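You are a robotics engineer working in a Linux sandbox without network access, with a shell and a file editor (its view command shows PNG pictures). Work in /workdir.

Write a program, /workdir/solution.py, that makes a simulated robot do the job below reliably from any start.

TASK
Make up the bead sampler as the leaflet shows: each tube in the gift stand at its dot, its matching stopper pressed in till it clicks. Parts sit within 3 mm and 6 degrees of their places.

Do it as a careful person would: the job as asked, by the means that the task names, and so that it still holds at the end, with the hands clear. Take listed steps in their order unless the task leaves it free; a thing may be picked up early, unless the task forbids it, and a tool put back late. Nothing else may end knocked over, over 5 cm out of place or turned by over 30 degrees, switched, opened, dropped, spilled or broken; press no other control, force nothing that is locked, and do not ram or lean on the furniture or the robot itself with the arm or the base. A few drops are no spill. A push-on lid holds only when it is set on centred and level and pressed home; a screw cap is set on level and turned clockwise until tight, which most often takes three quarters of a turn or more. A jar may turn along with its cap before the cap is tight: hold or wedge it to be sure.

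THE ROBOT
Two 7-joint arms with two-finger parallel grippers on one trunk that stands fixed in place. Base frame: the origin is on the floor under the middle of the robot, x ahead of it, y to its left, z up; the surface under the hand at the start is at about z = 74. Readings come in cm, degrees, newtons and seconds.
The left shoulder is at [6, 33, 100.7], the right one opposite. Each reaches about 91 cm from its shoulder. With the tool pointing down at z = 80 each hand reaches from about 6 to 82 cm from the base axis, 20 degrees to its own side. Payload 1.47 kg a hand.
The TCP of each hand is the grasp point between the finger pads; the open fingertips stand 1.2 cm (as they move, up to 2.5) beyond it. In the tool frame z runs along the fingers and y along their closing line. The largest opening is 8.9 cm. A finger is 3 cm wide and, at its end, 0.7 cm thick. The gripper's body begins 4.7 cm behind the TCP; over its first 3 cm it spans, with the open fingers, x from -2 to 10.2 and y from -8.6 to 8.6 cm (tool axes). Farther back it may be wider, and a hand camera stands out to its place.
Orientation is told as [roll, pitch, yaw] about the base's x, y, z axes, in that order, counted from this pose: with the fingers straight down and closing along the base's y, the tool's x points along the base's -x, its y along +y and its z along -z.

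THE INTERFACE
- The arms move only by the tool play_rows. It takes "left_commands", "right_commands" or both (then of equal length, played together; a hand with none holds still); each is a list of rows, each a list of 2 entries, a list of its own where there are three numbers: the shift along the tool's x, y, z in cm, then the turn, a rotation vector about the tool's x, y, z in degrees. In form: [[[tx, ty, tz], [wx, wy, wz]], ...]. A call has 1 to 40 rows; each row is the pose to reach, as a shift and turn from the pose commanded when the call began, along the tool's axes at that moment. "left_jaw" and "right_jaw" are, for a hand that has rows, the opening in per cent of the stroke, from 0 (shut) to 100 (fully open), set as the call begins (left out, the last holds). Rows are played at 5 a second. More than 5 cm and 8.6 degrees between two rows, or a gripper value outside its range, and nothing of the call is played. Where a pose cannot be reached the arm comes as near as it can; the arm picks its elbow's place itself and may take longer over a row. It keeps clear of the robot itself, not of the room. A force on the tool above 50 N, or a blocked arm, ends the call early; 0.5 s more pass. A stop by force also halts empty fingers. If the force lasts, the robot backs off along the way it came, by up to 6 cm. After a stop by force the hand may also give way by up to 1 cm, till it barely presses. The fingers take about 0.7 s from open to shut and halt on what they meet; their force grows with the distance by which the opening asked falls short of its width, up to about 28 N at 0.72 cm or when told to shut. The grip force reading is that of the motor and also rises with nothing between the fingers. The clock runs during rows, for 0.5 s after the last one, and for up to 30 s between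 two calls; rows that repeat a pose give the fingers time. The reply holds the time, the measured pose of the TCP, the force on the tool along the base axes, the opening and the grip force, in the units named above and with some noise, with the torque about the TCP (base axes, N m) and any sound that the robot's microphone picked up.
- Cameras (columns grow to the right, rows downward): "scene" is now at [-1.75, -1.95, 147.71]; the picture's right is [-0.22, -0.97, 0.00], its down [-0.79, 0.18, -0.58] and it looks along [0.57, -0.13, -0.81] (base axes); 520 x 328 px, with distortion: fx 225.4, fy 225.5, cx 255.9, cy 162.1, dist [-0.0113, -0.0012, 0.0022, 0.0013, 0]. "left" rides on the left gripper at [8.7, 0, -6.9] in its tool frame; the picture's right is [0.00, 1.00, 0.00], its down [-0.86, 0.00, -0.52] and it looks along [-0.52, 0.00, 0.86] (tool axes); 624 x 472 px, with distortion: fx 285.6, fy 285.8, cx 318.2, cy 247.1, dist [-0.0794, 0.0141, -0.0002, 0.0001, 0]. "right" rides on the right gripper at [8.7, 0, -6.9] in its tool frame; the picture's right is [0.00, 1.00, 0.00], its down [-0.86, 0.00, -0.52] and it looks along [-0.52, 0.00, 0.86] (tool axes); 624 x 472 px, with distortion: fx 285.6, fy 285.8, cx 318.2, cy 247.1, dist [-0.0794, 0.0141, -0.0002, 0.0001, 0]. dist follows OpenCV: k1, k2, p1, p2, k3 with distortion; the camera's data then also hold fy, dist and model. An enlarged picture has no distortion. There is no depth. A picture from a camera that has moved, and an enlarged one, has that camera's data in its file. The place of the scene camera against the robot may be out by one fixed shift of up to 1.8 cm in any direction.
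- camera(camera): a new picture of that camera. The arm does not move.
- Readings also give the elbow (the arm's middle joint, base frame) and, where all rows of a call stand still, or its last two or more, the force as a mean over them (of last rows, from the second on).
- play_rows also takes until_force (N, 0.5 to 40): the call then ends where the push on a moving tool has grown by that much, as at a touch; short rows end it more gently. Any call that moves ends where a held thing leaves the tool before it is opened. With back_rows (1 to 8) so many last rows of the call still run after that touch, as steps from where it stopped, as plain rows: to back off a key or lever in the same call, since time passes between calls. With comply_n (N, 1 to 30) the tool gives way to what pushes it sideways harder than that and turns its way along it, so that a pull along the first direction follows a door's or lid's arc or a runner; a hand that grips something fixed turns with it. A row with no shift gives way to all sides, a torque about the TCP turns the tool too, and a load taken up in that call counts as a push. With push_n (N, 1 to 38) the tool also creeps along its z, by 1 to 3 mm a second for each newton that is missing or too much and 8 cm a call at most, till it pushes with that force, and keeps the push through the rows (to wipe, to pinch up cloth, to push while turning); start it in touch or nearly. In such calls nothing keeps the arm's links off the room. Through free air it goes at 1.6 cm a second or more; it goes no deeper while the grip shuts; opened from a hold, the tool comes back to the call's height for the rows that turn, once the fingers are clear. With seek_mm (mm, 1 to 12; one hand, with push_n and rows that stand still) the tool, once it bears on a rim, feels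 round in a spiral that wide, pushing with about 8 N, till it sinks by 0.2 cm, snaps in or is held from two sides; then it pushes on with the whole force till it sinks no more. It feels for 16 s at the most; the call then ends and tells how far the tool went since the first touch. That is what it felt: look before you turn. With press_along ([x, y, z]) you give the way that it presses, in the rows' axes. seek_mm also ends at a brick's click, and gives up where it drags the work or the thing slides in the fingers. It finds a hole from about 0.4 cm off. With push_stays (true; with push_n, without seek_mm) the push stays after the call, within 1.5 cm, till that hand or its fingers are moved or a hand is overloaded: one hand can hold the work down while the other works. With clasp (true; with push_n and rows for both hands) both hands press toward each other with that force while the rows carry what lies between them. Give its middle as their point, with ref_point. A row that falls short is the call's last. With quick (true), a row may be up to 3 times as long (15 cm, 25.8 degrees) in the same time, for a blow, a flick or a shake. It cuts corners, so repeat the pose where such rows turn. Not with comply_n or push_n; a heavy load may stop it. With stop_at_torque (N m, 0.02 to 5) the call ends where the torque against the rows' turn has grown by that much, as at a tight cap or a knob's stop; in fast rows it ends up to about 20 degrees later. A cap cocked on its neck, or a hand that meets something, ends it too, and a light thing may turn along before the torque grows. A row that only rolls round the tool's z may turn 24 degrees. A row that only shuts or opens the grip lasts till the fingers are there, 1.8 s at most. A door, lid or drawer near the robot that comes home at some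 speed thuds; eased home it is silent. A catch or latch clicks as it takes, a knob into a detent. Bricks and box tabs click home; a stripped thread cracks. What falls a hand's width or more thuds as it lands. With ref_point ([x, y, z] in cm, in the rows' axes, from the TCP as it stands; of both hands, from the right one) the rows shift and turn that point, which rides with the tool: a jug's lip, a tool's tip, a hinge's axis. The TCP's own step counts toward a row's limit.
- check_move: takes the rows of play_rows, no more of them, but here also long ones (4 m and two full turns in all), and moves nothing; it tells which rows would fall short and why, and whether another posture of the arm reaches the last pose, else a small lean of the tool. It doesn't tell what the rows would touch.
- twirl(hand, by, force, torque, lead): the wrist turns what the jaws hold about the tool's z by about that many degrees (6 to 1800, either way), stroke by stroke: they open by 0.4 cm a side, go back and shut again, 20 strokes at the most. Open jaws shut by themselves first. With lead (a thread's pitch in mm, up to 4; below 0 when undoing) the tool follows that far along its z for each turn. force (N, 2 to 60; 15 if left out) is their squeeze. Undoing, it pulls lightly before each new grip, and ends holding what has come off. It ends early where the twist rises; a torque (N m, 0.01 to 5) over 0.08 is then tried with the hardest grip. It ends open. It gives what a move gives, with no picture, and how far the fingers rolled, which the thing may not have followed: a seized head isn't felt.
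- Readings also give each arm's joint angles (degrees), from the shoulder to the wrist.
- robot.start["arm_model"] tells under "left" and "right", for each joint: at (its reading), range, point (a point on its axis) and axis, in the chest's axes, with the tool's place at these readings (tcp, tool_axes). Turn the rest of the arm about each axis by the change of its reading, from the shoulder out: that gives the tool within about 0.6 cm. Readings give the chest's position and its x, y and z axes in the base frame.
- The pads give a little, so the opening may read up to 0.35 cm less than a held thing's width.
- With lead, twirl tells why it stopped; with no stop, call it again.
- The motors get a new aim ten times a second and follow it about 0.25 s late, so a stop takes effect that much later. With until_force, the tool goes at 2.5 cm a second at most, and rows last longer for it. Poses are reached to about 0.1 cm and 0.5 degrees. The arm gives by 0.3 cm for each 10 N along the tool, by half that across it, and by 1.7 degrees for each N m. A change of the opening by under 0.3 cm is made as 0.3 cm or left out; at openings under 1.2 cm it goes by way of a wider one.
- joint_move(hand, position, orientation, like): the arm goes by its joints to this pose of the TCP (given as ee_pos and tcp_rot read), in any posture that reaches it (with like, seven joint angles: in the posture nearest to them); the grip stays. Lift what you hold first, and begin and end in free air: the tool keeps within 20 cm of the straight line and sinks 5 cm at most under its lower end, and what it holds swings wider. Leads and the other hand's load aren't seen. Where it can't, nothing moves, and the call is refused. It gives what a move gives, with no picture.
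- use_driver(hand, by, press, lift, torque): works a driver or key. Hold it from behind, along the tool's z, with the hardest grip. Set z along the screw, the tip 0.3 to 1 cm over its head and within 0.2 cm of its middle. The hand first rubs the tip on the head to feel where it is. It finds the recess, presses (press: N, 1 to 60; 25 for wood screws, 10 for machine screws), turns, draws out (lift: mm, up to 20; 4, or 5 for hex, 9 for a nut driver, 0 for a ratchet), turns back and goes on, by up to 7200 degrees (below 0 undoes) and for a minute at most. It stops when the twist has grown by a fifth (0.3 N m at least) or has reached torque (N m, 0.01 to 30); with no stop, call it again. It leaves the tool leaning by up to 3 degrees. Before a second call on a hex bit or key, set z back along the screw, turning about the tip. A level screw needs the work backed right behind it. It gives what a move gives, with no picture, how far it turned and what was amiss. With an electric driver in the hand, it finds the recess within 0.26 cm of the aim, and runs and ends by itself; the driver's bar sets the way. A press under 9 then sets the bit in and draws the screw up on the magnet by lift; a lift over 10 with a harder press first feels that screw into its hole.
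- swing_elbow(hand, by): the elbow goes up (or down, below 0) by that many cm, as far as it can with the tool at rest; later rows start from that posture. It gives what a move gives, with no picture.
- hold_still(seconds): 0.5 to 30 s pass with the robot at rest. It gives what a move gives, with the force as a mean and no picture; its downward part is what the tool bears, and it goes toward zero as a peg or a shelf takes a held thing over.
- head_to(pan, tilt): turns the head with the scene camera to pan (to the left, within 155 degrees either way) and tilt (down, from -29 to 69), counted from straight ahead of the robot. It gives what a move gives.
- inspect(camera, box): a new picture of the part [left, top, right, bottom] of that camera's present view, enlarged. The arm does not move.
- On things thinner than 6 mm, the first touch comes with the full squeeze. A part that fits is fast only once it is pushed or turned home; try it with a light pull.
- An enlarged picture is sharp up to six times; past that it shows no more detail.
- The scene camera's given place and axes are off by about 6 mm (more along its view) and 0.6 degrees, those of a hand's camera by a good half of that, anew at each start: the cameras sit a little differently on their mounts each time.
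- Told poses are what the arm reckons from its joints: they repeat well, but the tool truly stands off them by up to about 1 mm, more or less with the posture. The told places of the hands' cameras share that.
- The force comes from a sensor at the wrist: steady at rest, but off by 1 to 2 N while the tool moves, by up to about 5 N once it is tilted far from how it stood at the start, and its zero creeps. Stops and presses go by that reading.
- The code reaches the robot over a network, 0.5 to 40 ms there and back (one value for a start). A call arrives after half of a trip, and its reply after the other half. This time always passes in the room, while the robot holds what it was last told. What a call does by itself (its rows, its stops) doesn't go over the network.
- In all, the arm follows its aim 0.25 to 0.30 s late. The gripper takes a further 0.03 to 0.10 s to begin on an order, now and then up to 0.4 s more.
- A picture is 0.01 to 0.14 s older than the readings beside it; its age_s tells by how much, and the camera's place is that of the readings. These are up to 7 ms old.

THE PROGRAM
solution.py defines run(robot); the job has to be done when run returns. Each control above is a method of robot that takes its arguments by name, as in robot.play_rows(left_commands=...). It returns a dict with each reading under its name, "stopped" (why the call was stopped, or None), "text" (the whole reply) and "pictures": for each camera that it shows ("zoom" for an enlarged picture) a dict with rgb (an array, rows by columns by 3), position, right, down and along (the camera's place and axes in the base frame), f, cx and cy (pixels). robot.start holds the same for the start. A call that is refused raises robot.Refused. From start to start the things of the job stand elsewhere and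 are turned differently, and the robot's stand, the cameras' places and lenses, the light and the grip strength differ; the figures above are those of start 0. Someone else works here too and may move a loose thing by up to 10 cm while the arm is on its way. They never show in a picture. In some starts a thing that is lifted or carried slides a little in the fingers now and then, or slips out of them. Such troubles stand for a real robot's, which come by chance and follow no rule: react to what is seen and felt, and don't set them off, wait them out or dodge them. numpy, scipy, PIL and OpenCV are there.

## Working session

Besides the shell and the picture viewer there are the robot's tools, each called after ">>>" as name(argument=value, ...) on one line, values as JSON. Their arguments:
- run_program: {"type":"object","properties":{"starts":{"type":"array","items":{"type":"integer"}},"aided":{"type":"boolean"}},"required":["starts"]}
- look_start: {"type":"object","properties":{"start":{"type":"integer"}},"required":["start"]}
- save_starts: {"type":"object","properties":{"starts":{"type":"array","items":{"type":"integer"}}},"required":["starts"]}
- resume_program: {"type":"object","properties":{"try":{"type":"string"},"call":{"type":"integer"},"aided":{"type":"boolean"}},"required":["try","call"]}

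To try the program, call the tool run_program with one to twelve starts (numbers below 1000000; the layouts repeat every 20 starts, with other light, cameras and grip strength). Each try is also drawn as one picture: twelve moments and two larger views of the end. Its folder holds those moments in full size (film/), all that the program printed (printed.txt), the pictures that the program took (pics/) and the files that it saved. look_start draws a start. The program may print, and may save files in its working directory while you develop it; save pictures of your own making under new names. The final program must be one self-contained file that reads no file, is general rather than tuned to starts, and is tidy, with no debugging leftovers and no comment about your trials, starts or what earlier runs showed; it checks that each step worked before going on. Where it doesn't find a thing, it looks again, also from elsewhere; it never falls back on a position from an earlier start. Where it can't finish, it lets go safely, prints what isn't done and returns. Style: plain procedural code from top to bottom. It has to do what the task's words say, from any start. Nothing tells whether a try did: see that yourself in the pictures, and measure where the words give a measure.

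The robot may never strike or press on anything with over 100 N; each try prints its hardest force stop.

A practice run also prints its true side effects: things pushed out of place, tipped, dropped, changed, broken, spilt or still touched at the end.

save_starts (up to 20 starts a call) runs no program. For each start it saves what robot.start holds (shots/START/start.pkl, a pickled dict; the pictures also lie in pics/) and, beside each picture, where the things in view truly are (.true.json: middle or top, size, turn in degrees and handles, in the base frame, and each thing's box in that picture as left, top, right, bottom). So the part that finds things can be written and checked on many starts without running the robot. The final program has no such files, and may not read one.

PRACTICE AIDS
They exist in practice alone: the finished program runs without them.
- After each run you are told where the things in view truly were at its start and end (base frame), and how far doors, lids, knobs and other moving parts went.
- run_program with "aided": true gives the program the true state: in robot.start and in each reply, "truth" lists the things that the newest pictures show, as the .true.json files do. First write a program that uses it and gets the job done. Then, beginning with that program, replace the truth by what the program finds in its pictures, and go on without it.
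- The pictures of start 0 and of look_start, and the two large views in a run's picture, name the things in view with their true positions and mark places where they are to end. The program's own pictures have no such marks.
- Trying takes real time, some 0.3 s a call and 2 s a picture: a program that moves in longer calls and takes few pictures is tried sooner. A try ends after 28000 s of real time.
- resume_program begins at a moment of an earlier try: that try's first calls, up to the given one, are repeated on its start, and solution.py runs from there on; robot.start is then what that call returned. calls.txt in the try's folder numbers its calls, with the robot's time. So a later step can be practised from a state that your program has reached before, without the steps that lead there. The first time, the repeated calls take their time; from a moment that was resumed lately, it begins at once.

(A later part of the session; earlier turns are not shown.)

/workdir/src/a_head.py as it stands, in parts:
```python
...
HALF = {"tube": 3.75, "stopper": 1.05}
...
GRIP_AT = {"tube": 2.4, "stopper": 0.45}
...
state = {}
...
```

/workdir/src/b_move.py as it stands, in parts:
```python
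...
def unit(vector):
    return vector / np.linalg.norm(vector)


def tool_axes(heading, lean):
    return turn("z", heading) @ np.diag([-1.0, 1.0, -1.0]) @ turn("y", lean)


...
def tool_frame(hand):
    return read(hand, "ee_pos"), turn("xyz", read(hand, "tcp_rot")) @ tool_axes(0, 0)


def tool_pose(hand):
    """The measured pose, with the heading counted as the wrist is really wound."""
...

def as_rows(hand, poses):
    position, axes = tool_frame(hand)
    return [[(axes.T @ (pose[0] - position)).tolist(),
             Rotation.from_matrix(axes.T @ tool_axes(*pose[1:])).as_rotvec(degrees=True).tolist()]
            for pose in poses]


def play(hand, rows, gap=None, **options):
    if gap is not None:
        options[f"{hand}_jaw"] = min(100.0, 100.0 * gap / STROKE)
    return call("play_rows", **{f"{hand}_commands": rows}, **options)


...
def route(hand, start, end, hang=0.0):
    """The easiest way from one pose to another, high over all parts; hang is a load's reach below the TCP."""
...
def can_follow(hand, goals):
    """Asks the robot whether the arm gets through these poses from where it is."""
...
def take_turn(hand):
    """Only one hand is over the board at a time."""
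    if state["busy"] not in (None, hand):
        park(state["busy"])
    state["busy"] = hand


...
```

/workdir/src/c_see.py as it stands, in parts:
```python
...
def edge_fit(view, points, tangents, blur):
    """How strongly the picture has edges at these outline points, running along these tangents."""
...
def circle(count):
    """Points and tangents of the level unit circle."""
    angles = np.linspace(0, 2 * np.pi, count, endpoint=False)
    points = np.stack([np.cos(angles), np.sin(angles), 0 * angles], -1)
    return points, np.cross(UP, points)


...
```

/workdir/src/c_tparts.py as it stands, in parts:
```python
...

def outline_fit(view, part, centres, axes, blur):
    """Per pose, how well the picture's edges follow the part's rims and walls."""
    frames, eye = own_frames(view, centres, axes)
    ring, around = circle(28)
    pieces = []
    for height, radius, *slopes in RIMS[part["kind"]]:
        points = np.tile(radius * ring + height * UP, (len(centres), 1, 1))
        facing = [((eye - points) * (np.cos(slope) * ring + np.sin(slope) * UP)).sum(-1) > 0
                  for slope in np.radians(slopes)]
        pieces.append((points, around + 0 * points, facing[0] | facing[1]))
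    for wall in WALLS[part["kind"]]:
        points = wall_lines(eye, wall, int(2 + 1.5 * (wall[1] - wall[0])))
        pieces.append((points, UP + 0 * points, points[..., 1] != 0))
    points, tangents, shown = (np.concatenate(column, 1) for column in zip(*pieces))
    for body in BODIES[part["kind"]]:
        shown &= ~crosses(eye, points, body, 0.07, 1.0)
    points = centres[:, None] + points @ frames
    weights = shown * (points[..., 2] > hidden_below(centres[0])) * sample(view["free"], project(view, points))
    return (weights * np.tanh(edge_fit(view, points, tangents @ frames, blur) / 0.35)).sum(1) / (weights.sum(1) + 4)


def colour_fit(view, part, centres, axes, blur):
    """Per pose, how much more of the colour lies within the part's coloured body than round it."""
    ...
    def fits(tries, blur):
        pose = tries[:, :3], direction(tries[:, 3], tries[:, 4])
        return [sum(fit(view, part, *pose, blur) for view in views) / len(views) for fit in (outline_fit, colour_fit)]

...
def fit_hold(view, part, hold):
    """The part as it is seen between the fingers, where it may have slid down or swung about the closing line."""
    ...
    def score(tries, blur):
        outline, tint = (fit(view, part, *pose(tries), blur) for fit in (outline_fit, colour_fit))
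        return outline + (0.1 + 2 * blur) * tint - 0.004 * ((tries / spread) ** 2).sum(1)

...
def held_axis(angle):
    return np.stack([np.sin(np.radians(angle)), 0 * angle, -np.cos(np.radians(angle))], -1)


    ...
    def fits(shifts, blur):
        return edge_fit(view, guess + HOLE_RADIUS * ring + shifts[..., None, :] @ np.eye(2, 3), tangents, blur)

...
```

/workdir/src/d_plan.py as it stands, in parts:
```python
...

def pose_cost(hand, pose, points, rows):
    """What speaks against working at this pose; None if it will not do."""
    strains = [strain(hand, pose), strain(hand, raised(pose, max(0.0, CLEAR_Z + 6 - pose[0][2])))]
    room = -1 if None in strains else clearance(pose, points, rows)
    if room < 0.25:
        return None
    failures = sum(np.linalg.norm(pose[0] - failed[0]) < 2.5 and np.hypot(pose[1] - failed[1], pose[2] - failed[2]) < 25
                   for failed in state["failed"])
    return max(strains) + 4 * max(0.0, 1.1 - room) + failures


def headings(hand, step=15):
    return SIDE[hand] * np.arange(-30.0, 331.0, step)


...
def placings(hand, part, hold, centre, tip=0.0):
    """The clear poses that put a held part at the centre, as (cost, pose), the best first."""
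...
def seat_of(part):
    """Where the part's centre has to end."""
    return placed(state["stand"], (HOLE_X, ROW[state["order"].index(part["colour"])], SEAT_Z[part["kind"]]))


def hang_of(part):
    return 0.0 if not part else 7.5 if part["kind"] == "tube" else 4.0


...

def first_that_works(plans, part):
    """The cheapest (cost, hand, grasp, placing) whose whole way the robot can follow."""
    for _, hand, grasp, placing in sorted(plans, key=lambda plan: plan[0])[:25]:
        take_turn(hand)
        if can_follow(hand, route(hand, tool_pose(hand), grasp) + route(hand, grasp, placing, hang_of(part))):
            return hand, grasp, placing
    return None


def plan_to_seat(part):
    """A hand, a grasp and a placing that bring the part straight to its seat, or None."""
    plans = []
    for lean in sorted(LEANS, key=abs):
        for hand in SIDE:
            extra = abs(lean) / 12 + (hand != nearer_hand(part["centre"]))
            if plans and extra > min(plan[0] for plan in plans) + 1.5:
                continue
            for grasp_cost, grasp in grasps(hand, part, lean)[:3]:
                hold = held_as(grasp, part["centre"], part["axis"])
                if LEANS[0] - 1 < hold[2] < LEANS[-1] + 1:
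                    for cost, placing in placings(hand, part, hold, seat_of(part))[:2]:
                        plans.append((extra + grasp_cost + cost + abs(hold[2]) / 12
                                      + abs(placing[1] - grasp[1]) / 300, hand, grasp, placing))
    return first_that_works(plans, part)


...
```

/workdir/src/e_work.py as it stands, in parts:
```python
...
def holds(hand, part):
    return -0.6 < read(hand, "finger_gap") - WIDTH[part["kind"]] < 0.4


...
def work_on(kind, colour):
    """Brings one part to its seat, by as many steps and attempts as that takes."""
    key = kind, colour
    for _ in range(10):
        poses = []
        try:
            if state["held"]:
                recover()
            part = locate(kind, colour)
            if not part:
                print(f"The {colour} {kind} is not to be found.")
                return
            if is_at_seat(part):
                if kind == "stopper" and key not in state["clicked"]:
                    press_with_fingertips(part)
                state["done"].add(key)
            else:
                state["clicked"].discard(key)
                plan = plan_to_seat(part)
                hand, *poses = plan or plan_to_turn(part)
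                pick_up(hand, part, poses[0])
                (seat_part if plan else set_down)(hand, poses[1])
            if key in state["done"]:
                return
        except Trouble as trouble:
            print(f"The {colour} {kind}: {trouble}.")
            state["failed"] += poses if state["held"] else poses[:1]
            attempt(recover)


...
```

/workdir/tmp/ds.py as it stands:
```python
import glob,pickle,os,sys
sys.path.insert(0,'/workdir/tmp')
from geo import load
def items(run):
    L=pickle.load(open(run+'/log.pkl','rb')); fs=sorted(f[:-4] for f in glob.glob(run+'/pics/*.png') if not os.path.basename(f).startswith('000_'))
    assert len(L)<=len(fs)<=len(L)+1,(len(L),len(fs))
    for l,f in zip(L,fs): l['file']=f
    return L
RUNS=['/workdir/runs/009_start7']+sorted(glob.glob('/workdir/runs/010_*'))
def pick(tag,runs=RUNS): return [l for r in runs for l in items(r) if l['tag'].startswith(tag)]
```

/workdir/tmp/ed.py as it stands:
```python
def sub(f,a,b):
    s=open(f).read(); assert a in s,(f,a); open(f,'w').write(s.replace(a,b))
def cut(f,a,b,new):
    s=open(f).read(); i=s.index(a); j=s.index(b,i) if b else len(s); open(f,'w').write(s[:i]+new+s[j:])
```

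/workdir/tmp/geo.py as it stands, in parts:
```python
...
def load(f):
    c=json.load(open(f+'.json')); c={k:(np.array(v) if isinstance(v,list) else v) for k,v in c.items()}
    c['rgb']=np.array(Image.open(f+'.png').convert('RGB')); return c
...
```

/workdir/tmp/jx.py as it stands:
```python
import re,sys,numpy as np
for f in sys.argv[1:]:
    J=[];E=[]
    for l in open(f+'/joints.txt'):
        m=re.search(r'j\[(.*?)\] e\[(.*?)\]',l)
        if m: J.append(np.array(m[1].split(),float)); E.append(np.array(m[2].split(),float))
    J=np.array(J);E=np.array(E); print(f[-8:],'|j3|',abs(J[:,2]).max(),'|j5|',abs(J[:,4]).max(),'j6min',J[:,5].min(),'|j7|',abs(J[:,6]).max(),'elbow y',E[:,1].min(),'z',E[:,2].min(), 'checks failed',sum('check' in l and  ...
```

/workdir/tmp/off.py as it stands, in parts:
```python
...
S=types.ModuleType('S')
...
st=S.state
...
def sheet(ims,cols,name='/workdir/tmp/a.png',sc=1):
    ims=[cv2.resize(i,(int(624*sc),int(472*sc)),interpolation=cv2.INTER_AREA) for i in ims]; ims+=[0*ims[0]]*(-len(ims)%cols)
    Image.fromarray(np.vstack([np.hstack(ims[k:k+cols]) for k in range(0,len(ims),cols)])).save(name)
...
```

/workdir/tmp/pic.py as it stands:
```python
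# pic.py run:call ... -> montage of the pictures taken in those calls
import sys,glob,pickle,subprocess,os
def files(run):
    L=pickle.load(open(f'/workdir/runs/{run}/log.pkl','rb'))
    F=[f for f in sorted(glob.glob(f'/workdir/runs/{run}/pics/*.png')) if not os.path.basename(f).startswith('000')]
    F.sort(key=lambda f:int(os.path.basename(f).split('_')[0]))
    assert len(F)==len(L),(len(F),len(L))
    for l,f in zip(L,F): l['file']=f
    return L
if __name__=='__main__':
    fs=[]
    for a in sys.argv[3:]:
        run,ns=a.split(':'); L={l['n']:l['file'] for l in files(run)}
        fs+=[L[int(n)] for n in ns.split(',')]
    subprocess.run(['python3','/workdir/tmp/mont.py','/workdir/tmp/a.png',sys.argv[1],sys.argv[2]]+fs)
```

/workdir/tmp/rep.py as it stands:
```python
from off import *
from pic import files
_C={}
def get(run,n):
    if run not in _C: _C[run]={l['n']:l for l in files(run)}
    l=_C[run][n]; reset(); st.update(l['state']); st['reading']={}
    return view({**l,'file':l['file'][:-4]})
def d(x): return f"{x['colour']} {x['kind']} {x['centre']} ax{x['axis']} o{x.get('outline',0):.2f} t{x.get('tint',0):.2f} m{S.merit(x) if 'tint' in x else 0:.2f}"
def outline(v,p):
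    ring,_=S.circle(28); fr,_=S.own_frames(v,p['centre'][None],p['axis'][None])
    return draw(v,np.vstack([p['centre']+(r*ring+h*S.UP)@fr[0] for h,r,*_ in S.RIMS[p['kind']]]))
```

View /workdir/tmp/a.png

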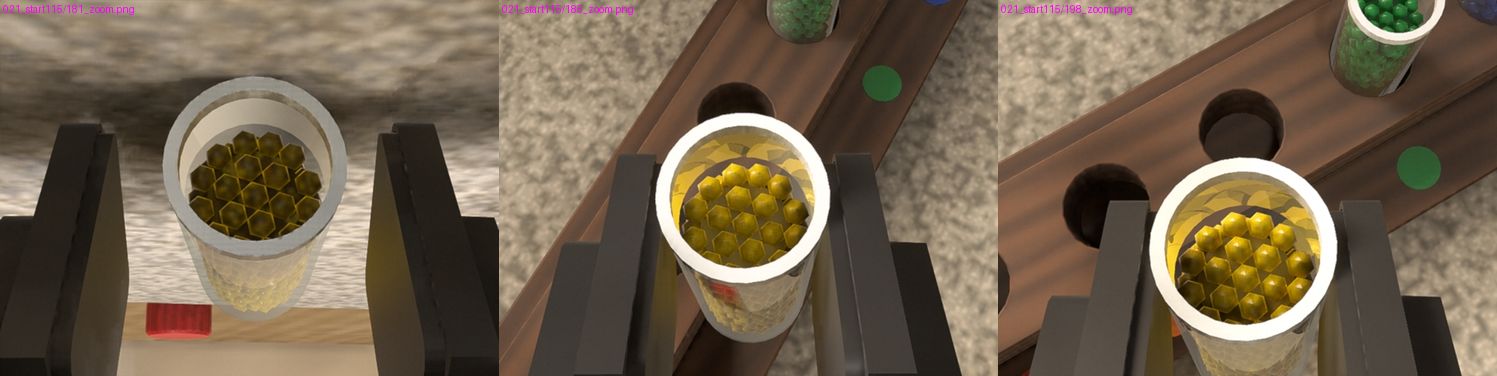

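```bash
cd /workdir && awk '/look_into yellow stopper/ && !f {f=1} f' runs/021_start113/printed.txt | grep -v '^ *$' | cut -c1-230 | head -70; grep check runs/021_start113/joints.txt | grep -v 'every row' | head -5
```

```text
  #206 316s look_into yellow stopper [ 57.08 -34.94  76.27] ax[0. 0. 1.] o0.85 t0.97 m1.11 [0.4]
  #207 316s plan_to_seat (right, ([ 57.08 -34.94  78.52], -90.00, 0.00), ([ 58.04 -11.94  85.9 ], -90.00, 0.00)) [1.0]
  #209 320s refit pick_up yellow stopper [ 57.05 -34.91  76.27] ax[0. 0. 1.] o0.84 t0.97 m1.09 [0.1]
  #211 323s lower False [ 0.08 -0.06 -0.  ] F[ 0.2 -0.2 -0.6] [0.0]
  #212 323s fit_hold [0.05 2.25 0.1 ] -> [0.08 2.25 0.45] y-0.09 o0.85 [0.2]
      #214 stop play_rows stopped in row 9 (right hand): the held thing left the tool; the commanded pose is now the measured one
      #214 heard: thud stopped in row 9 (right hand): the held thing le
      #214 MOVE ([ 57.11 -34.97  78.5 ], -90.20, 0.10) [ -9.8  23.4   7.7 119.2  -4.8  37.4 -88.6] -> ['([ 57.11 -34.97  91.  ], -90.20, 0.10)', '([ 58.04 -12.58  91.  ], -90.00, 0.10)', '([ 58.04 -12.58  89.9 ], -90.00, 0.10)'] g
The yellow stopper: the right hand stopped: stopped in row 9 (right hand): the held thing left the tool; the commanded pose is now the measured one.
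  #220 337s look_into None [1.7]
  #226 346s search_views yellow stopper [ 57.47 -27.19  76.3 ] ax[0. 0. 1.] o0.93 t0.95 m1.23 [0.3]
  #230 351s look_into yellow stopper [ 57.47 -27.18  76.3 ] ax[0. 0. 1.] o0.89 t0.97 m1.17 [0.4]
  #255 351s plan_to_seat None [3.6]
  #256 351s plan_to_turn (right, ([ 57.47 -27.18  78.55], -75.00, 0.00), ([ 49.88 -32.3   78.5 ], -90.00, 0.00)) [4.2]
  #258 361s refit pick_up yellow stopper [ 57.4  -27.16  76.31] ax[0. 0. 1.] o0.87 t0.96 m1.13 [0.1]
  #260 365s lower False [0.06 0.02 0.02] F[-0.1 -0.1 -0.7] [0.0]
  #261 365s fit_hold [-0.    2.27 -0.1 ] -> [0.06 3.28 3.97] y0.20 o0.24 [0.2]
The yellow stopper: it is not between the fingers.
  #268 376s look_into None [1.6]
  #274 386s search_views yellow stopper [ 63.23 -27.9   76.33] ax[0. 0. 1.] o0.91 t0.93 m1.19 [0.3]
  #278 391s look_into yellow stopper [ 63.23 -27.95  76.29] ax[0. 0. 1.] o0.85 t0.97 m1.11 [0.4]
  #303 391s plan_to_seat None [2.8]
  #304 391s plan_to_turn (right, ([ 63.23 -27.95  78.54], -75.00, 0.00), ([ 52.5 -29.4  78.5], -90.00, 0.00)) [3.3]
  #306 399s refit pick_up yellow stopper [ 63.12 -27.92  76.3 ] ax[0. 0. 1.] o0.83 t0.96 m1.07 [0.1]
  #308 403s lower False [ 0.05 -0.03 -0.05] F[-0.1 -0.3 -0.5] [0.0]
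  #309 403s fit_hold [ 0.04  2.2  -0.2 ] -> [ 0.06  2.17 -0.13] y-0.00 o0.84 [0.2]
      #311 stop play_rows stopped in row 8 (right hand): the held thing left the tool; the commanded pose is now the measured one
      #311 heard: thud stopped in row 8 (right hand): the held thing le
      #311 MOVE ([ 63.17 -27.94  78.52], -75.00, -0.20) [ -2.4  33.5   8.4 102.6  -7.   44.6 -95.3] -> ['([ 63.17 -27.94  91.  ], -75.00, -0.20)', '([ 52.5 -29.4  91. ], -90.00, 0.00)', '([ 52.5 -29.4  81.5], -90.00, 0.00)'] got (
The yellow stopper: the right hand stopped: stopped in row 8 (right hand): the held thing left the tool; the commanded pose is now the measured one.
  #317 416s look_into None [1.6]
  #323 426s search_views yellow stopper [ 60.01 -28.34  76.34] ax[0. 0. 1.] o0.93 t0.92 m1.21 [0.3]
  #327 431s look_into yellow stopper [ 60.02 -28.36  76.28] ax[0. 0. 1.] o0.87 t0.97 m1.14 [0.4]
  #352 431s plan_to_seat None [3.0]
  #353 431s plan_to_turn (right, ([ 60.02 -28.36  78.53], -90.00, 0.00), ([ 49.88 -32.3   78.5 ], -90.00, 0.00)) [3.4]
  #355 440s refit pick_up yellow stopper [ 59.97 -28.36  76.28] ax[0. 0. 1.] o0.86 t0.97 m1.12 [0.1]
  #357 444s lower False [ 0.02 -0.04 -0.05] F[ 0.2 -0.2 -0.6] [0.0]
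  #358 444s fit_hold [ 0.04  2.2  -0.2 ] -> [0.06 2.22 0.11] y-0.05 o0.85 [0.2]
  #361 448s fit_hold [ 0.04  2.2  -0.2 ] -> [0.01 2.22 0.07] y0.02 o0.80 [0.2]
  #363 452s lower True [0.07 0.02 0.96] F[ 0.  -0.4 -0.9] [0.0]
  #369 458s look_into yellow stopper [ 50.05 -32.19  76.26] ax[ 0.   -0.01  1.  ] o0.87 t0.97 m1.13 [0.4]
  #394 458s plan_to_seat None [2.5]
  #395 458s plan_to_turn (right, ([ 50.05 -32.2   78.51], -75.00, 0.00), ([ 57.76 -32.28  78.5 ], -90.00, -0.32)) [3.3]
  #397 467s refit pick_up yellow stopper [ 50.   -32.18  76.26] ax[ 0.   -0.01  1.  ] o0.85 t0.97 m1.10 [0.1]
  #399 471s lower False [ 0.06 -0.02 -0.03] F[-0.1 -0.2 -0.6] [0.0]
  #400 471s fit_hold [ 0.04  2.22 -0.42] -> [ 0.07  2.15 -0.14] y-0.09 o0.83 [0.2]
  #403 476s fit_hold [ 0.04  2.22 -0.42] -> [ 0.01  2.15 -0.34] y0.01 o0.81 [0.2]
  #405 479s lower True [ 0.05 -0.03  0.98] F[ 0.  -0.2 -0.5] [0.0]
  #411 485s look_into yellow stopper [ 57.92 -32.24  76.26] ax[-0.  0.  1.] o0.86 t0.97 m1.11 [0.4]
  #436 485s plan_to_seat None [2.4]
  #437 485s plan_to_turn (right, ([ 57.92 -32.24  78.51], -75.00, 0.00), ([ 49.88 -32.31  78.5 ], -90.00, 0.15)) [2.9]
  #439 493s refit pick_up yellow stopper [ 57.85 -32.24  76.26] ax[-0.  0.  1.] o0.84 t0.97 m1.08 [0.1]
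  #441 497s lower False [ 0.04 -0.02 -0.  ] F[ 0.3 -0.3 -0.8] [0.0]
  #442 497s fit_hold [0.03 2.25 0.05] -> [0.06 2.18 0.17] y-0.07 o0.84 [0.2]
  #445 501s fit_hold [0.03 2.25 0.05] -> [ 0.02  2.24 -0.02] y0.00 o0.81 [0.2]
  #447 504s lower True [0.04 0.02 1.  ] F[ 0.1 -0.2 -0.9] [0.0]
  #453 511s look_into yellow stopper [ 49.99 -32.22  76.34] ax[ 0.01 -0.    1.  ] o0.87 t0.97 m1.14 [0.4]
  #478 511s plan_to_seat None [2.1]
  #479 511s plan_to_turn (right, ([ 50.   -32.22  78.59], -75.00, 0.00), ([ 57.76 -32.28  78.5 ], -90.00, -0.10)) [2.7]
  #481 518s refit pick_up yellow stopper [ 49.94 -32.22  76.34] ax[ 0.01 -0.    1.  ] o0.85 t0.97 m1.11 [0.1]
  #483 522s lower False [ 0.02  0.04 -0.02] F[ 0.2 -0.4 -1.1] [0.0]
  #484 522s fit_hold [-0.03  2.23 -0.2 ] -> [-0.03  2.26 -0.12] y-0.04 o0.84 [0.2]
  #487 526s fit_hold [-0.03  2.23 -0.2 ] -> [-0.07  2.25 -0.06] y0.01 o0.82 [0.2]
  #489 529s lower True [0.03 0.02 0.99] F[ 0.3 -0.5 -0.3] [0.0]
  #495 536s look_into yellow stopper [ 57.89 -32.29  76.26] ax[-0.01 -0.    1.  ] o0.86 t0.97 m1.12 [0.3]
  #520 536s plan_to_seat None [2.2]
  #521 536s plan_to_turn (right, ([ 57.89 -32.29  78.51], -75.00, 0.00), ([ 49.88 -32.3   78.5 ], -90.00, 0.02)) [3.0]
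  #523 544s refit pick_up yellow stopper [ 57.83 -32.28  76.27] ax[-0.01 -0.    1.  ] o0.83 t0.97 m1.07 [0.1]
  #525 548s lower False [ 0.05  0.02 -0.02] F[ 0.2 -0.3 -0.8] [0.0]
  #526 548s fit_hold [-0.01  2.23  0.02] -> [0.03 2.19 0.17] y-0.09 o0.84 [0.2]
#231 check right hand would fall short: row 8, 9 (row 8: joint 7 at its end (1 is at the shoulder); short by 0.8 cm and 47.0 degrees; another posture of the arm reaches the last pose)
#232 check right hand would fall short: row 8, 9 (row 8: joint 7 at its end (1 is at the shoulder); short by 0.6 cm and 47.0 degrees; another posture of the arm reaches the last pose)
#233 check right hand would fall short: row 9, 10 (row 9: joint 7 at its end (1 is at the shoulder); short by 0.5 cm and 31.0 degrees; another posture of the arm reaches the last pose)
#234 check right hand would fall short: row 8, 9 (row 8: joint 7 at its end (1 is at the shoulder); short by 0.6 cm and 46.0 degrees; another posture of the arm reaches the last pose)
#235 check right hand would fall short: row 8, 9 (row 8: joint 7 at its end (1 is at the shoulder); short by 0.4 cm and 31.0 degrees; another posture of the arm reaches the last pose)
```

```bash
cd /workdir && python3 -c "
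import pickle
s=pickle.load(open('shots/0/start.pkl','rb'))
for h in ('left','right'): print(h,s['arm_model'][h]['range'])
"; python3 tmp/jx.py runs/021_* runs/020_*; grep -B3 -A3 '^#231 ' runs/021_start113/joints.txt | cut -c1-250; grep -h '^#1[56][0-9] play' runs/021_start115/joints.txt | cut -c1-200
```

```text
left [[-175.0, 175.0], [-116.0, 118.0], [-175.0, 175.0], [-3.0, 181.0], [-175.0, 175.0], [-95.0, 178.0], [-175.0, 175.0]]
right [[-175.0, 175.0], [-116.0, 118.0], [-175.0, 175.0], [-3.0, 181.0], [-175.0, 175.0], [-95.0, 178.0], [-175.0, 175.0]]
start112 |j3| 142.0 |j5| 44.0 j6min 26.0 |j7| 141.0 elbow y -37.0 z 114.0 checks failed 0
start113 |j3| 48.0 |j5| 34.0 j6min 29.0 |j7| 152.0 elbow y -38.0 z 114.0 checks failed 475
start115 |j3| 103.0 |j5| 81.0 j6min 29.0 |j7| 145.0 elbow y -49.0 z 114.0 checks failed 3
start116 |j3| 142.0 |j5| 38.0 j6min 29.0 |j7| 146.0 elbow y -37.0 z 115.0 checks failed 0
start117 |j3| 35.0 |j5| 27.0 j6min 29.0 |j7| 143.0 elbow y -41.0 z 113.0 checks failed 0
start118 |j3| 62.0 |j5| 24.0 j6min 27.0 |j7| 143.0 elbow y -36.0 z 118.0 checks failed 0
start104 |j3| 45.0 |j5| 31.0 j6min 31.0 |j7| 144.0 elbow y -38.0 z 114.0 checks failed 0
start105 |j3| 141.0 |j5| 44.0 j6min 27.0 |j7| 140.0 elbow y -38.0 z 114.0 checks failed 0
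start106 |j3| 32.0 |j5| 24.0 j6min 27.0 |j7| 151.0 elbow y -38.0 z 113.0 checks failed 0
start111 |j3| 49.0 |j5| 23.0 j6min 29.0 |j7| 141.0 elbow y -34.0 z 114.0 checks failed 0
start114 |j3| 50.0 |j5| 30.0 j6min 37.0 |j7| 138.0 elbow y -35.0 z 115.0 checks failed 0
#225 play_ right n16 ([ 58.72 -19.38 100.08], -119.70, 0.00) j[  7.  13.   8.  95.  -2.  72. -44.] e[ 18. -31. 128.] F[ 0.  -0.1 -0.6] g8.89
#227 play_ right n11 ([ 61.63 -22.49  90.96], -60.10, -0.20) j[  -1.   22.   13.   99.   -6.   60. -105.] e[ 22. -32. 126.] F[-0.1 -0.3 -0.8] g8.89
#229 play_ right n7 ([ 51.27 -28.52  91.  ], -60.10, 0.10) j[  -6.    1.   12.  126.    0.   53. -114.] e[ 12. -32. 130.] F[ 0.3 -0.2 -0.8] g8.89
#231 check right hand would fall short: row 8, 9 (row 8: joint 7 at its end (1 is at the shoulder); short by 0.8 cm and 47.0 degrees; another posture of the arm reaches the last pose)
#232 check right hand would fall short: row 8, 9 (row 8: joint 7 at its end (1 is at the shoulder); short by 0.6 cm and 47.0 degrees; another posture of the arm reaches the last pose)
#233 check right hand would fall short: row 9, 10 (row 9: joint 7 at its end (1 is at the shoulder); short by 0.5 cm and 31.0 degrees; another posture of the arm reaches the last pose)
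#234 check right hand would fall short: row 8, 9 (row 8: joint 7 at its end (1 is at the shoulder); short by 0.6 cm and 46.0 degrees; another posture of the arm reaches the last pose)
#151 play_ right n4 ([ 49.05 -23.89  78.33], -75.36, -35.20) j[ -8.  24.  36. 127. -59.  60. -36.] e[ 22. -32. 126.] F[ 0.1  0.1 -0.2] g2.20
#152 play_ right n23 ([ 52.42 -11.08  94.54], -187.12, 26.00) j[-14.  -3.  43. 131. -24.  32.  55.] e[  9. -30. 130.] F[ 0.4  0.  -0.5] g2.20
#153 play_ right n10 ([53.93 -5.16 91.8 ], -239.91, 54.50) j[ 19.  39.  42.  91. -69. 100. 135.] e[ 25. -23. 121.] F[ 0.1 -0.4 -0.9] g2.20
#155 play_ right n23 ([52.65 -8.69 96.94], -116.72, 11.50) j[-51.  44.  93. 112. -44.  66.  -7.] e[ 23. -45. 122.] F[ 0.1  0.1 -0.5] g2.20
#156 play_ right n16 ([ 51.7  -11.55  99.03], -15.00, -0.10) j[ -43.   57.  101.  102.  -55.   93. -102.] e[ 27. -46. 118.] F[ 0.   0.  -0.3] g2.20
#158 play_ right n7 ([ 52.07 -17.62  98.95], -44.90, -0.00) j[-55.  54. 103. 106. -52.  90. -79.] e[ 24. -49. 119.] F[ 0.2 -0.1 -0.4] g2.20
#164 play_ right n23 ([52.4  -9.69 94.9 ], -195.58, 22.80) j[-49.  10.  83. 123. -38.  46.  73.] e[ 14. -34. 130.] F[ 0.1 -0.1 -0.7] g2.20
#165 play_ right n7 ([52.33 -8.81 92.18], -210.14, 45.20) j[-17.  14.  62. 124. -71.  60. 118.] e[ 17. -31. 129.] F[ 0.1  0.1 -0.3] g2.20
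#167 play_ right n5 ([ 56.17 -11.06  87.01], -209.83, 41.50) j[-16.  25.  56. 121. -80.  58. 119.] e[ 22. -33. 126.] F[-0.1  0.5 -0.4] g2.20
#168 play_ right n2 ([ 56.22 -11.02  86.47], -209.90, 41.50) j[-16.  26.  55. 121. -81.  58. 120.] e[ 22. -33. 126.] F[ 0.   0.2 -0.4] g2.20
#169 play_ right n16 ([ 56.33 -11.05  85.98], -209.83, 41.50) j[-15.  26.  54. 121. -81.  58. 121.] e[ 22. -33. 126.] F[0.2 0.3 0.1] g2.20
```

```bash
cd /workdir && cp -r src tmp/src_021 && PYTHONPATH=tmp python3 - <<'E'
from ed import *
cut('src/b_move.py','def as_rows','def play(','''def as_rows(hand, poses):
    """The poses as rows; a turn goes on counting past half a circle."""
    position, axes = tool_frame(hand)
    rows, last = [], np.zeros(3)
    for pose in poses:
        spin = Rotation.from_matrix(axes.T @ tool_axes(*pose[1:])).as_rotvec(degrees=True)
        last = min(spin, spin - 360 * unit(spin + 1e-9), key=lambda option: np.linalg.norm(option - last))
        rows.append([(axes.T @ (pose[0] - position)).tolist(), last.tolist()])
    return rows


''')
sub('src/d_plan.py','''def pose_cost(hand, pose, points, rows):''','''def alike(pose, other):
    return int(np.linalg.norm(pose[0] - other[0]) < 2.5 and np.hypot(pose[1] - other[1], pose[2] - other[2]) < 25)


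def pose_cost(hand, pose, points, rows):''')
cut('src/d_plan.py','    failures = sum(','def headings','''    return max(strains) + 4 * max(0.0, 1.1 - room) + sum(alike(pose, failed) for failed in state["failed"])


''')
cut('src/d_plan.py','def first_that_works','def plan_to_seat','''def first_that_works(plans, part):
    """The cheapest (cost, hand, grasp, placing) whose whole way the robot can follow.

    Plans that resemble one which it can't follow move down the list."""
    for _ in range(min(30, len(plans))):
        (_, hand, grasp, placing), *plans = sorted(plans, key=lambda plan: plan[0])
        take_turn(hand)
        if can_follow(hand, route(hand, tool_pose(hand), grasp) + route(hand, grasp, placing, hang_of(part))):
            return hand, grasp, placing
        plans = [(cost + 0.4 * (plan[0] == hand) * (alike(plan[1], grasp) + alike(plan[2], placing)), *plan)
                 for cost, *plan in plans]
    return None


''')
sub('src/d_plan.py','for cost, placing in placings(hand, part, hold, seat_of(part))[:2]:','for cost, placing in placings(hand, part, hold, seat_of(part))[:8]:')
sub('src/e_work.py','''            state["failed"] += poses if state["held"] else poses[:1]''','''            state["failed"] += poses if state["held"] and holds(state["busy"], state["held"]) else poses[:1]''')
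E
cat tmp/off.py; for r in runs/01[6-9]_* runs/02*; do grep -H 'fit_hold' $r/printed.txt | awk -F'[][]' '{split($2,a," "); if (a[3]>25 || a[3]<-15) print}' | cut -c1-150 | head -2; done 2>/dev/null | head -50
```

```text
import sys,types,json,pickle,time,numpy as np,cv2,glob,os
sys.path.insert(0,'/workdir/tmp')
from geo import load
from ds import *
from PIL import Image
from scipy.spatial.transform import Rotation
S=types.ModuleType('S')
exec(compile(''.join(open(f).read() for f in sorted(glob.glob('/workdir/src/[a-e]_*.py'))),'sol','exec'),S.__dict__)
st=S.state
def reset():
    st.clear(); st.update(mount={k:np.zeros(6) for k in('left','right','scene')},white={k:np.ones(3,np.float32)*180 for k in('left','right','scene')},parts={},reading={})
def view(l):
    h=l.get('hand','scene')
    if h!='scene':
        p,A=l['frame']; st['reading'].update({h+'_ee_pos':p,h+'_tcp_rot':Rotation.from_matrix(A@np.diag([-1,1,-1.])).as_euler('xyz',degrees=True),h+'_finger_gap':l['gap']})
    return S.make_view(h,load(l['file']))
def draw(v,pts,col=(255,0,255),im=None):
    im=np.ascontiguousarray(v['rgb'].clip(0,255).astype(np.uint8)) if im is None else im
    for u in S.project(v,np.reshape(pts,(-1,3))):
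        if abs(u).max()<5000: cv2.circle(im,(int(u[0]*16),int(u[1]*16)),14,col,-1,cv2.LINE_AA,4)
    return im
def sheet(ims,cols,name='/workdir/tmp/a.png',sc=1):
    ims=[cv2.resize(i,(int(624*sc),int(472*sc)),interpolation=cv2.INTER_AREA) for i in ims]; ims+=[0*ims[0]]*(-len(ims)%cols)
    Image.fromarray(np.vstack([np.hstack(ims[k:k+cols]) for k in range(0,len(ims),cols)])).save(name)
np.set_printoptions(precision=2,suppress=True,linewidth=170)
runs/017_start119/printed.txt:  #155 231s fit_hold [  0.01   1.7  174.9 ] -> [  0.08   1.73 174.2 ] y-0.01 o0.81 [0.2]
runs/017_start119/printed.txt:  #159 241s fit_hold [  0.01   1.7  174.9 ] -> [  0.31   1.77 173.51] y0.03 o0.86 [0.2]
runs/018_start109/printed.txt:  #61 97s fit_hold [  0.85   3.95 -35.37] -> [  0.76   4.15 -37.96] y0.07 o0.67 [0.2]
runs/018_start109/printed.txt:  #65 105s fit_hold [  0.85   3.95 -35.37] -> [  0.91   4.15 -38.05] y0.08 o0.77 [0.2]
runs/018_start119/printed.txt:  #142 221s fit_hold [  0.01   1.79 174.9 ] -> [  0.08   1.83 173.85] y-0.10 o0.81 [0.2]
runs/018_start119/printed.txt:  #145 227s fit_hold [  0.01   1.79 174.9 ] -> [  0.17   1.88 173.21] y-0.10 o0.86 [0.2]
runs/021_start115/printed.txt:  #117 215s fit_hold [-2.4   1.58 89.77] -> [-2.32  1.46 90.18] y-0.03 o0.83 [0.2]
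runs/021_start115/printed.txt:  #133 247s fit_hold [ -2.96   1.37 104.18] -> [ -2.95   1.4  104.78] y-0.04 o0.78 [0.2]
```

```bash
cd /workdir && ls -d runs/*107* runs/*109* runs/*_start7* ; grep -H fit_hold runs/*107*/printed.txt | awk -F'[][]' '{split($2,a," "); if (a[3]>25 || a[3]<-15) print}' | cut -c1-150 | head; cat > tmp/t15.py <<'E'
from rep import *
import sys
def cases(runs,per=99):
    C=[]
    for run in runs:
        try: A=pickle.load(open(f'/workdir/runs/{run}/fits.pkl','rb'))
        except Exception: continue
        prev=None;k=0;m=0
        for name,by,n,a,r in A:
            if name!='fit_hold': continue
            if by=='pick_up': prev=a[1];k=0
            if k<2 and r['outline']>0.5 and (abs(prev[2])>12 or m<per):
                k+=1; m+=abs(prev[2])<=12
                v=get(run,n); C.append((run[-3:],n,v,dict(st),a[0],prev))
    return C
def test(C,tag,show=False,da=0):
    rows=[]
    for run,n,v,s,part,prev in C:
        st.update(s); pr=np.array(prev,float)
        if da:
            g=S.GRIP_AT[part['kind']]; pr[:2]+=g*(S.held_axis(pr[2])-S.held_axis(pr[2]+da))[[0,2]]; pr[2]+=da
        r=S.fit_hold(v,part,pr); p,X=v['tool']; H=S.HALF[part['kind']]
        al=X.T@r['axis']; c=X.T@(r['centre']-p); c0=np.array([prev[0],0,prev[1]]); a0=S.held_axis(prev[2])
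        across=np.cross(a0,(0,1,0)); foot=c-H*al-(c0-H*a0); top=c+H*al-(c0+H*a0)
        rows.append((foot@across,top@across,-foot@a0,(np.degrees(np.arctan2(al[0],-al[2]))-prev[2]+180)%360-180,r['outline']))
        if show: print('   ',run,n,part['kind'],part['colour'],'%.0f'%prev[2],np.array(rows[-1]))
    a=np.array(rows); print(tag,len(a),'mean',a.mean(0),'sd',a.std(0),'worst',a[:,0].min().round(2),a[:,0].max().round(2))
E
cat > tmp/t16.py <<'E'
from t15 import *
runs=['021_start115','018_start109']+[os.path.basename(r) for r in glob.glob('/workdir/runs/*107')]
C=cases(runs,0)
test(C,'base',True)
E
PYTHONPATH=tmp python3 tmp/t16.py
```

```text
runs/008_start7
runs/009_start7
runs/015_start107
runs/015_start109
runs/018_start109
runs/015_start107/printed.txt:  #45 88s fit_hold [-1.19  3.66 29.8 ] -> [-1.2   3.65 29.55] y-0.00 o0.84 [0.2]
runs/015_start107/printed.txt:  #48 94s fit_hold [-1.19  3.66 29.8 ] -> [-1.18  3.71 28.41] y0.01 o0.88 [0.2]
runs/015_start107/printed.txt:  #54 101s fit_hold [-1.18  3.71 28.41] -> [-1.18  3.69 28.64] y0.01 o0.87 [0.2]
runs/015_start107/printed.txt:  #70 125s fit_hold [-1.28  3.27 30.1 ] -> [-1.6   3.23 34.53] y-0.06 o0.81 [0.2]
runs/015_start107/printed.txt:  #73 130s fit_hold [-1.28  3.27 30.1 ] -> [-1.26  3.28 29.93] y0.01 o0.85 [0.2]
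runs/015_start107/printed.txt:  #138 238s fit_hold [-1.48  3.04 64.95] -> [-1.46  2.93 64.9 ] y-0.02 o0.84 [0.2]
runs/015_start107/printed.txt:  #142 248s fit_hold [-1.48  3.04 64.95] -> [-1.    2.97 63.21] y-0.02 o0.84 [0.2]
runs/015_start107/printed.txt:  #148 256s fit_hold [-1.    2.97 63.21] -> [-0.97  2.95 63.03] y-0.02 o0.86 [0.2]
runs/015_start107/printed.txt:  #154 263s fit_hold [-0.97  2.95 63.03] -> [-1.02  3.05 63.28] y-0.01 o0.87 [0.2]Traceback (most recent call last):
  File "/workdir/tmp/t16.py", line 1, in <module>
    from t15 import *
  File "/workdir/tmp/t15.py", line 1, in <module>
    from rep import *
  File "/workdir/tmp/rep.py", line 1, in <module>
    from off import *
  File "/workdir/tmp/off.py", line 1, in <module>
    import sys,types,json,pickle,time,numpy as np,cv2,glob,os
ModuleNotFoundError: No module named 'cv2'
```

```bash
cd /workdir && echo $PYTHONPATH; cd tmp && python3 t16.py
```

```text
    115 45 tube blue 15 [ 0.05  0.03 -0.06 -0.11  0.84]
    115 48 tube blue 15 [ 0.07  0.12 -0.07  0.36  0.84]
    115 117 tube yellow 90 [-0.15 -0.09 -0.08  0.41  0.83]
    115 133 tube yellow 104 [-0.01  0.07 -0.01  0.59  0.78]
    115 136 tube yellow 104 [ 0.03  0.11 -0.07  0.64  0.75]
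    115 150 tube yellow 55 [ 1.12 -0.01 -0.04 -8.68  0.87]
    115 154 tube yellow 55 [ 1.39  0.18 -0.15 -9.26  0.95]
base 7 mean [ 0.36  0.06 -0.07 -2.29  0.84] sd [0.58 0.08 0.04 4.23 0.06] worst -0.15 1.39
```

```bash
cd /workdir && PYTHONPATH=tmp python3 - <<'E'
from ed import *
sub('src/c_tparts.py','''def outline_fit(view, part, centres, axes, blur):
    """Per pose, how well the picture's edges follow the part's rims and walls."""''','''def outline_fit(view, part, centres, axes, blur, doubt=4):
    """Per pose, how well the picture's edges follow the part's rims and walls.

    With more doubt, a pose gains more from each further stretch of outline that it explains."""''')
sub('src/c_tparts.py','''    return (weights * np.tanh(edge_fit(view, points, tangents @ frames, blur) / 0.35)).sum(1) / (weights.sum(1) + 4)''','''    edges = np.tanh(edge_fit(view, points, tangents @ frames, blur) / 0.35)
    return (weights * edges).sum(1) / (weights.sum(1) + doubt)''')
sub('src/c_tparts.py','''        outline, tint = (fit(view, part, *pose(tries), blur) for fit in (outline_fit, colour_fit))
        return outline + (0.1 + 2 * blur) * tint - 0.004 * ((tries / spread) ** 2).sum(1)''','''        outline, tint = outline_fit(view, part, *pose(tries), blur, DOUBT), colour_fit(view, part, *pose(tries), blur)
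        return (1 + DOUBT / 100) * outline + (0.1 + 2 * blur) * tint - 0.004 * ((tries / spread) ** 2).sum(1)''')
E
cat > tmp/t16.py <<'E'
from t15 import *
C=cases(['021_start115'],0)
for run,ns,col,h in (('015_start107',(138,142,148),None,(-1.48,3.04,64.95)),('015_start107',(45,48),None,(-1.19,3.66,29.8)),('015_start107',(70,73),None,(-1.28,3.27,30.1)),('018_start109',(61,65),None,(.85,3.95,-35.37)),('021_start115',(166,172,244),None,(-1.32,3.34,54.51))):
    held=None
    for n in ns[::-1]:
        v=get(run,n); held=st['held'] or held
        C.append((run[-3:],n,v,dict(st),held,np.array(h)))
for S.DOUBT in (4,100,200,400): test(C,S.DOUBT,True)
E
cd tmp; python3 t16.py
```

```text
    115 45 tube blue 15 [ 0.04  0.04 -0.06 -0.01  0.84]
    115 48 tube blue 15 [ 0.02 -0.03  0.17 -0.41  0.83]
    115 117 tube yellow 90 [-0.14 -0.08 -0.07  0.47  0.83]
    115 133 tube yellow 104 [-0.    0.08 -0.01  0.61  0.78]
    115 136 tube yellow 104 [ 0.04  0.11 -0.06  0.61  0.75]
    115 150 tube yellow 55 [ 1.12 -0.01 -0.04 -8.68  0.87]
    115 154 tube yellow 55 [ 1.38  0.18 -0.17 -9.25  0.95]
    107 148 tube orange 65 [ 0.55  0.06 -0.39 -3.74  0.88]
    107 142 tube orange 65 [ 0.55  0.05 -0.43 -3.86  0.88]
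    107 138 tube orange 65 [-0.08 -0.08 -0.09 -0.    0.81]
    107 48 tube blue 30 [ 0.13 -0.06  0.05 -1.48  0.84]
    107 45 tube blue 30 [ 0.02 -0.03  0.   -0.32  0.83]
    107 73 tube green 30 [ 0.05  0.    0.03 -0.37  0.82]
    107 70 tube green 30 [-0.41  0.01  0.03  3.24  0.81]
    109 65 tube blue -35 [-0.06 -0.38  0.21 -2.45  0.78]
    109 61 tube blue -35 [ 0.03 -0.31  0.1  -2.55  0.67]
    115 244 tube yellow 55 [ 0.97 -0.11 -0.24 -8.27  0.96]
    115 172 tube yellow 55 [ 1.36  0.11 -0.16 -9.56  0.95]
    115 166 tube yellow 55 [ 1.38  0.1  -0.18 -9.78  0.95]
4 19 mean [ 0.37 -0.02 -0.07 -2.94  0.84] sd [0.57 0.14 0.16 4.03 0.07] worst -0.41 1.38
    115 45 tube blue 15 [ 0.05  0.04 -0.06 -0.11  0.84]
    115 48 tube blue 15 [0.06 0.07 0.01 0.1  0.85]
    115 117 tube yellow 90 [-0.12 -0.07 -0.05  0.44  0.83]
    115 133 tube yellow 104 [-0.    0.08 -0.01  0.6   0.78]
    115 136 tube yellow 104 [ 0.02  0.1  -0.07  0.63  0.75]
    115 150 tube yellow 55 [ 0.99  0.01  0.02 -7.53  0.84]
    115 154 tube yellow 55 [ 1.16  0.18 -0.14 -7.5   0.94]
    107 148 tube orange 65 [ 0.52  0.06 -0.39 -3.55  0.88]
    107 142 tube orange 65 [ 0.52  0.1  -0.33 -3.18  0.88]
    107 138 tube orange 65 [-0.13 -0.12 -0.14  0.02  0.8 ]
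    107 48 tube blue 30 [ 0.13 -0.04 -0.01 -1.31  0.84]
    107 45 tube blue 30 [ 0.02 -0.03 -0.01 -0.32  0.83]
    107 73 tube green 30 [ 0.05  0.01  0.02 -0.32  0.82]
    107 70 tube green 30 [-0.41  0.02  0.03  3.34  0.81]
    109 65 tube blue -35 [-0.06 -0.39  0.21 -2.51  0.78]
    109 61 tube blue -35 [ 0.02 -0.33  0.1  -2.68  0.67]
    115 244 tube yellow 55 [ 0.74 -0.1  -0.18 -6.47  0.94]
    115 172 tube yellow 55 [ 1.11  0.14 -0.08 -7.42  0.93]
    115 166 tube yellow 55 [ 1.1   0.13 -0.08 -7.41  0.93]
100 19 mean [ 0.3  -0.01 -0.06 -2.38  0.84] sd [0.48 0.14 0.13 3.3  0.07] worst -0.41 1.16
    115 45 tube blue 15 [ 0.06  0.04 -0.07 -0.14  0.84]
    115 48 tube blue 15 [ 0.05  0.09 -0.02  0.33  0.83]
    115 117 tube yellow 90 [-0.14 -0.08 -0.07  0.43  0.83]
    115 133 tube yellow 104 [-0.    0.08 -0.01  0.63  0.78]
    115 136 tube yellow 104 [ 0.03  0.12 -0.06  0.72  0.75]
    115 150 tube yellow 55 [ 0.95  0.01  0.03 -7.2   0.83]
    115 154 tube yellow 55 [ 1.16  0.18 -0.13 -7.5   0.94]
    107 148 tube orange 65 [ 0.56  0.07 -0.31 -3.69  0.87]
    107 142 tube orange 65 [ 0.53  0.11 -0.32 -3.22  0.88]
    107 138 tube orange 65 [-0.13 -0.13 -0.14  0.02  0.8 ]
    107 48 tube blue 30 [ 0.12 -0.06  0.04 -1.38  0.84]
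    107 45 tube blue 30 [ 0.02 -0.03  0.   -0.33  0.83]
    107 73 tube green 30 [ 0.05  0.02 -0.   -0.21  0.82]
    107 70 tube green 30 [-0.41  0.01  0.05  3.21  0.81]
    109 65 tube blue -35 [-0.06 -0.4   0.21 -2.58  0.78]
    109 61 tube blue -35 [ 0.02 -0.32  0.1  -2.6   0.67]
    115 244 tube yellow 55 [ 0.73 -0.09 -0.14 -6.27  0.93]
    115 172 tube yellow 55 [ 1.11  0.14 -0.08 -7.41  0.93]
    115 166 tube yellow 55 [ 1.1   0.13 -0.08 -7.41  0.92]
200 19 mean [ 0.3  -0.01 -0.05 -2.35  0.84] sd [0.48 0.15 0.12 3.27 0.07] worst -0.41 1.16
    115 45 tube blue 15 [ 0.07  0.04 -0.07 -0.21  0.83]
    115 48 tube blue 15 [0.03 0.06 0.02 0.16 0.82]
    115 117 tube yellow 90 [-0.12 -0.06 -0.05  0.49  0.83]
    115 133 tube yellow 104 [-0.    0.08 -0.01  0.61  0.78]
    115 136 tube yellow 104 [ 0.03  0.12 -0.06  0.71  0.75]
    115 150 tube yellow 55 [ 0.95  0.01  0.04 -7.21  0.83]
    115 154 tube yellow 55 [ 1.16  0.18 -0.13 -7.5   0.94]
    107 148 tube orange 65 [ 0.56  0.13 -0.22 -3.28  0.88]
    107 142 tube orange 65 [ 0.55  0.12 -0.3  -3.28  0.88]
    107 138 tube orange 65 [-0.13 -0.11 -0.11  0.13  0.81]
    107 48 tube blue 30 [ 0.12 -0.07  0.08 -1.41  0.84]
    107 45 tube blue 30 [ 0.02 -0.02 -0.01 -0.31  0.83]
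    107 73 tube green 30 [ 0.05  0.    0.02 -0.36  0.82]
    107 70 tube green 30 [-0.42  0.    0.06  3.21  0.81]
    109 65 tube blue -35 [-0.07 -0.4   0.21 -2.55  0.78]
    109 61 tube blue -35 [ 0.02 -0.33  0.1  -2.65  0.67]
    115 244 tube yellow 55 [ 0.73 -0.09 -0.09 -6.25  0.93]
    115 172 tube yellow 55 [ 1.11  0.14 -0.08 -7.42  0.93]
    115 166 tube yellow 55 [ 1.1   0.13 -0.09 -7.41  0.93]
400 19 mean [ 0.3  -0.   -0.04 -2.34  0.84] sd [0.48 0.15 0.11 3.26 0.07] worst -0.42 1.16
```

```bash
cd /workdir/tmp && cat > t17.py <<'E'
from t15 import *
S.DOUBT=200
ims=[]
for run,n,h in (('021_start115',150,(-1.32,3.34,54.51)),('021_start115',154,(-1.32,3.34,54.51)),('015_start107',138,(-1.48,3.04,64.95)),('015_start107',142,(-1.48,3.04,64.95))):
    v=get(run,n); p,X=v['tool']; h=np.array(h)
    part=dict(kind='tube',colour='yellow' if '115' in run else 'orange',centre=p+X@(h[0],0,h[1]),axis=X@S.held_axis(h[2]))
    ims.append(v['rgb']); ims.append(outline(v,part)); r=S.fit_hold(v,part,h); ims.append(outline(v,r))
sheet(ims,3,sc=.9)
E
python3 t17.py
```

```text
(no output)
```

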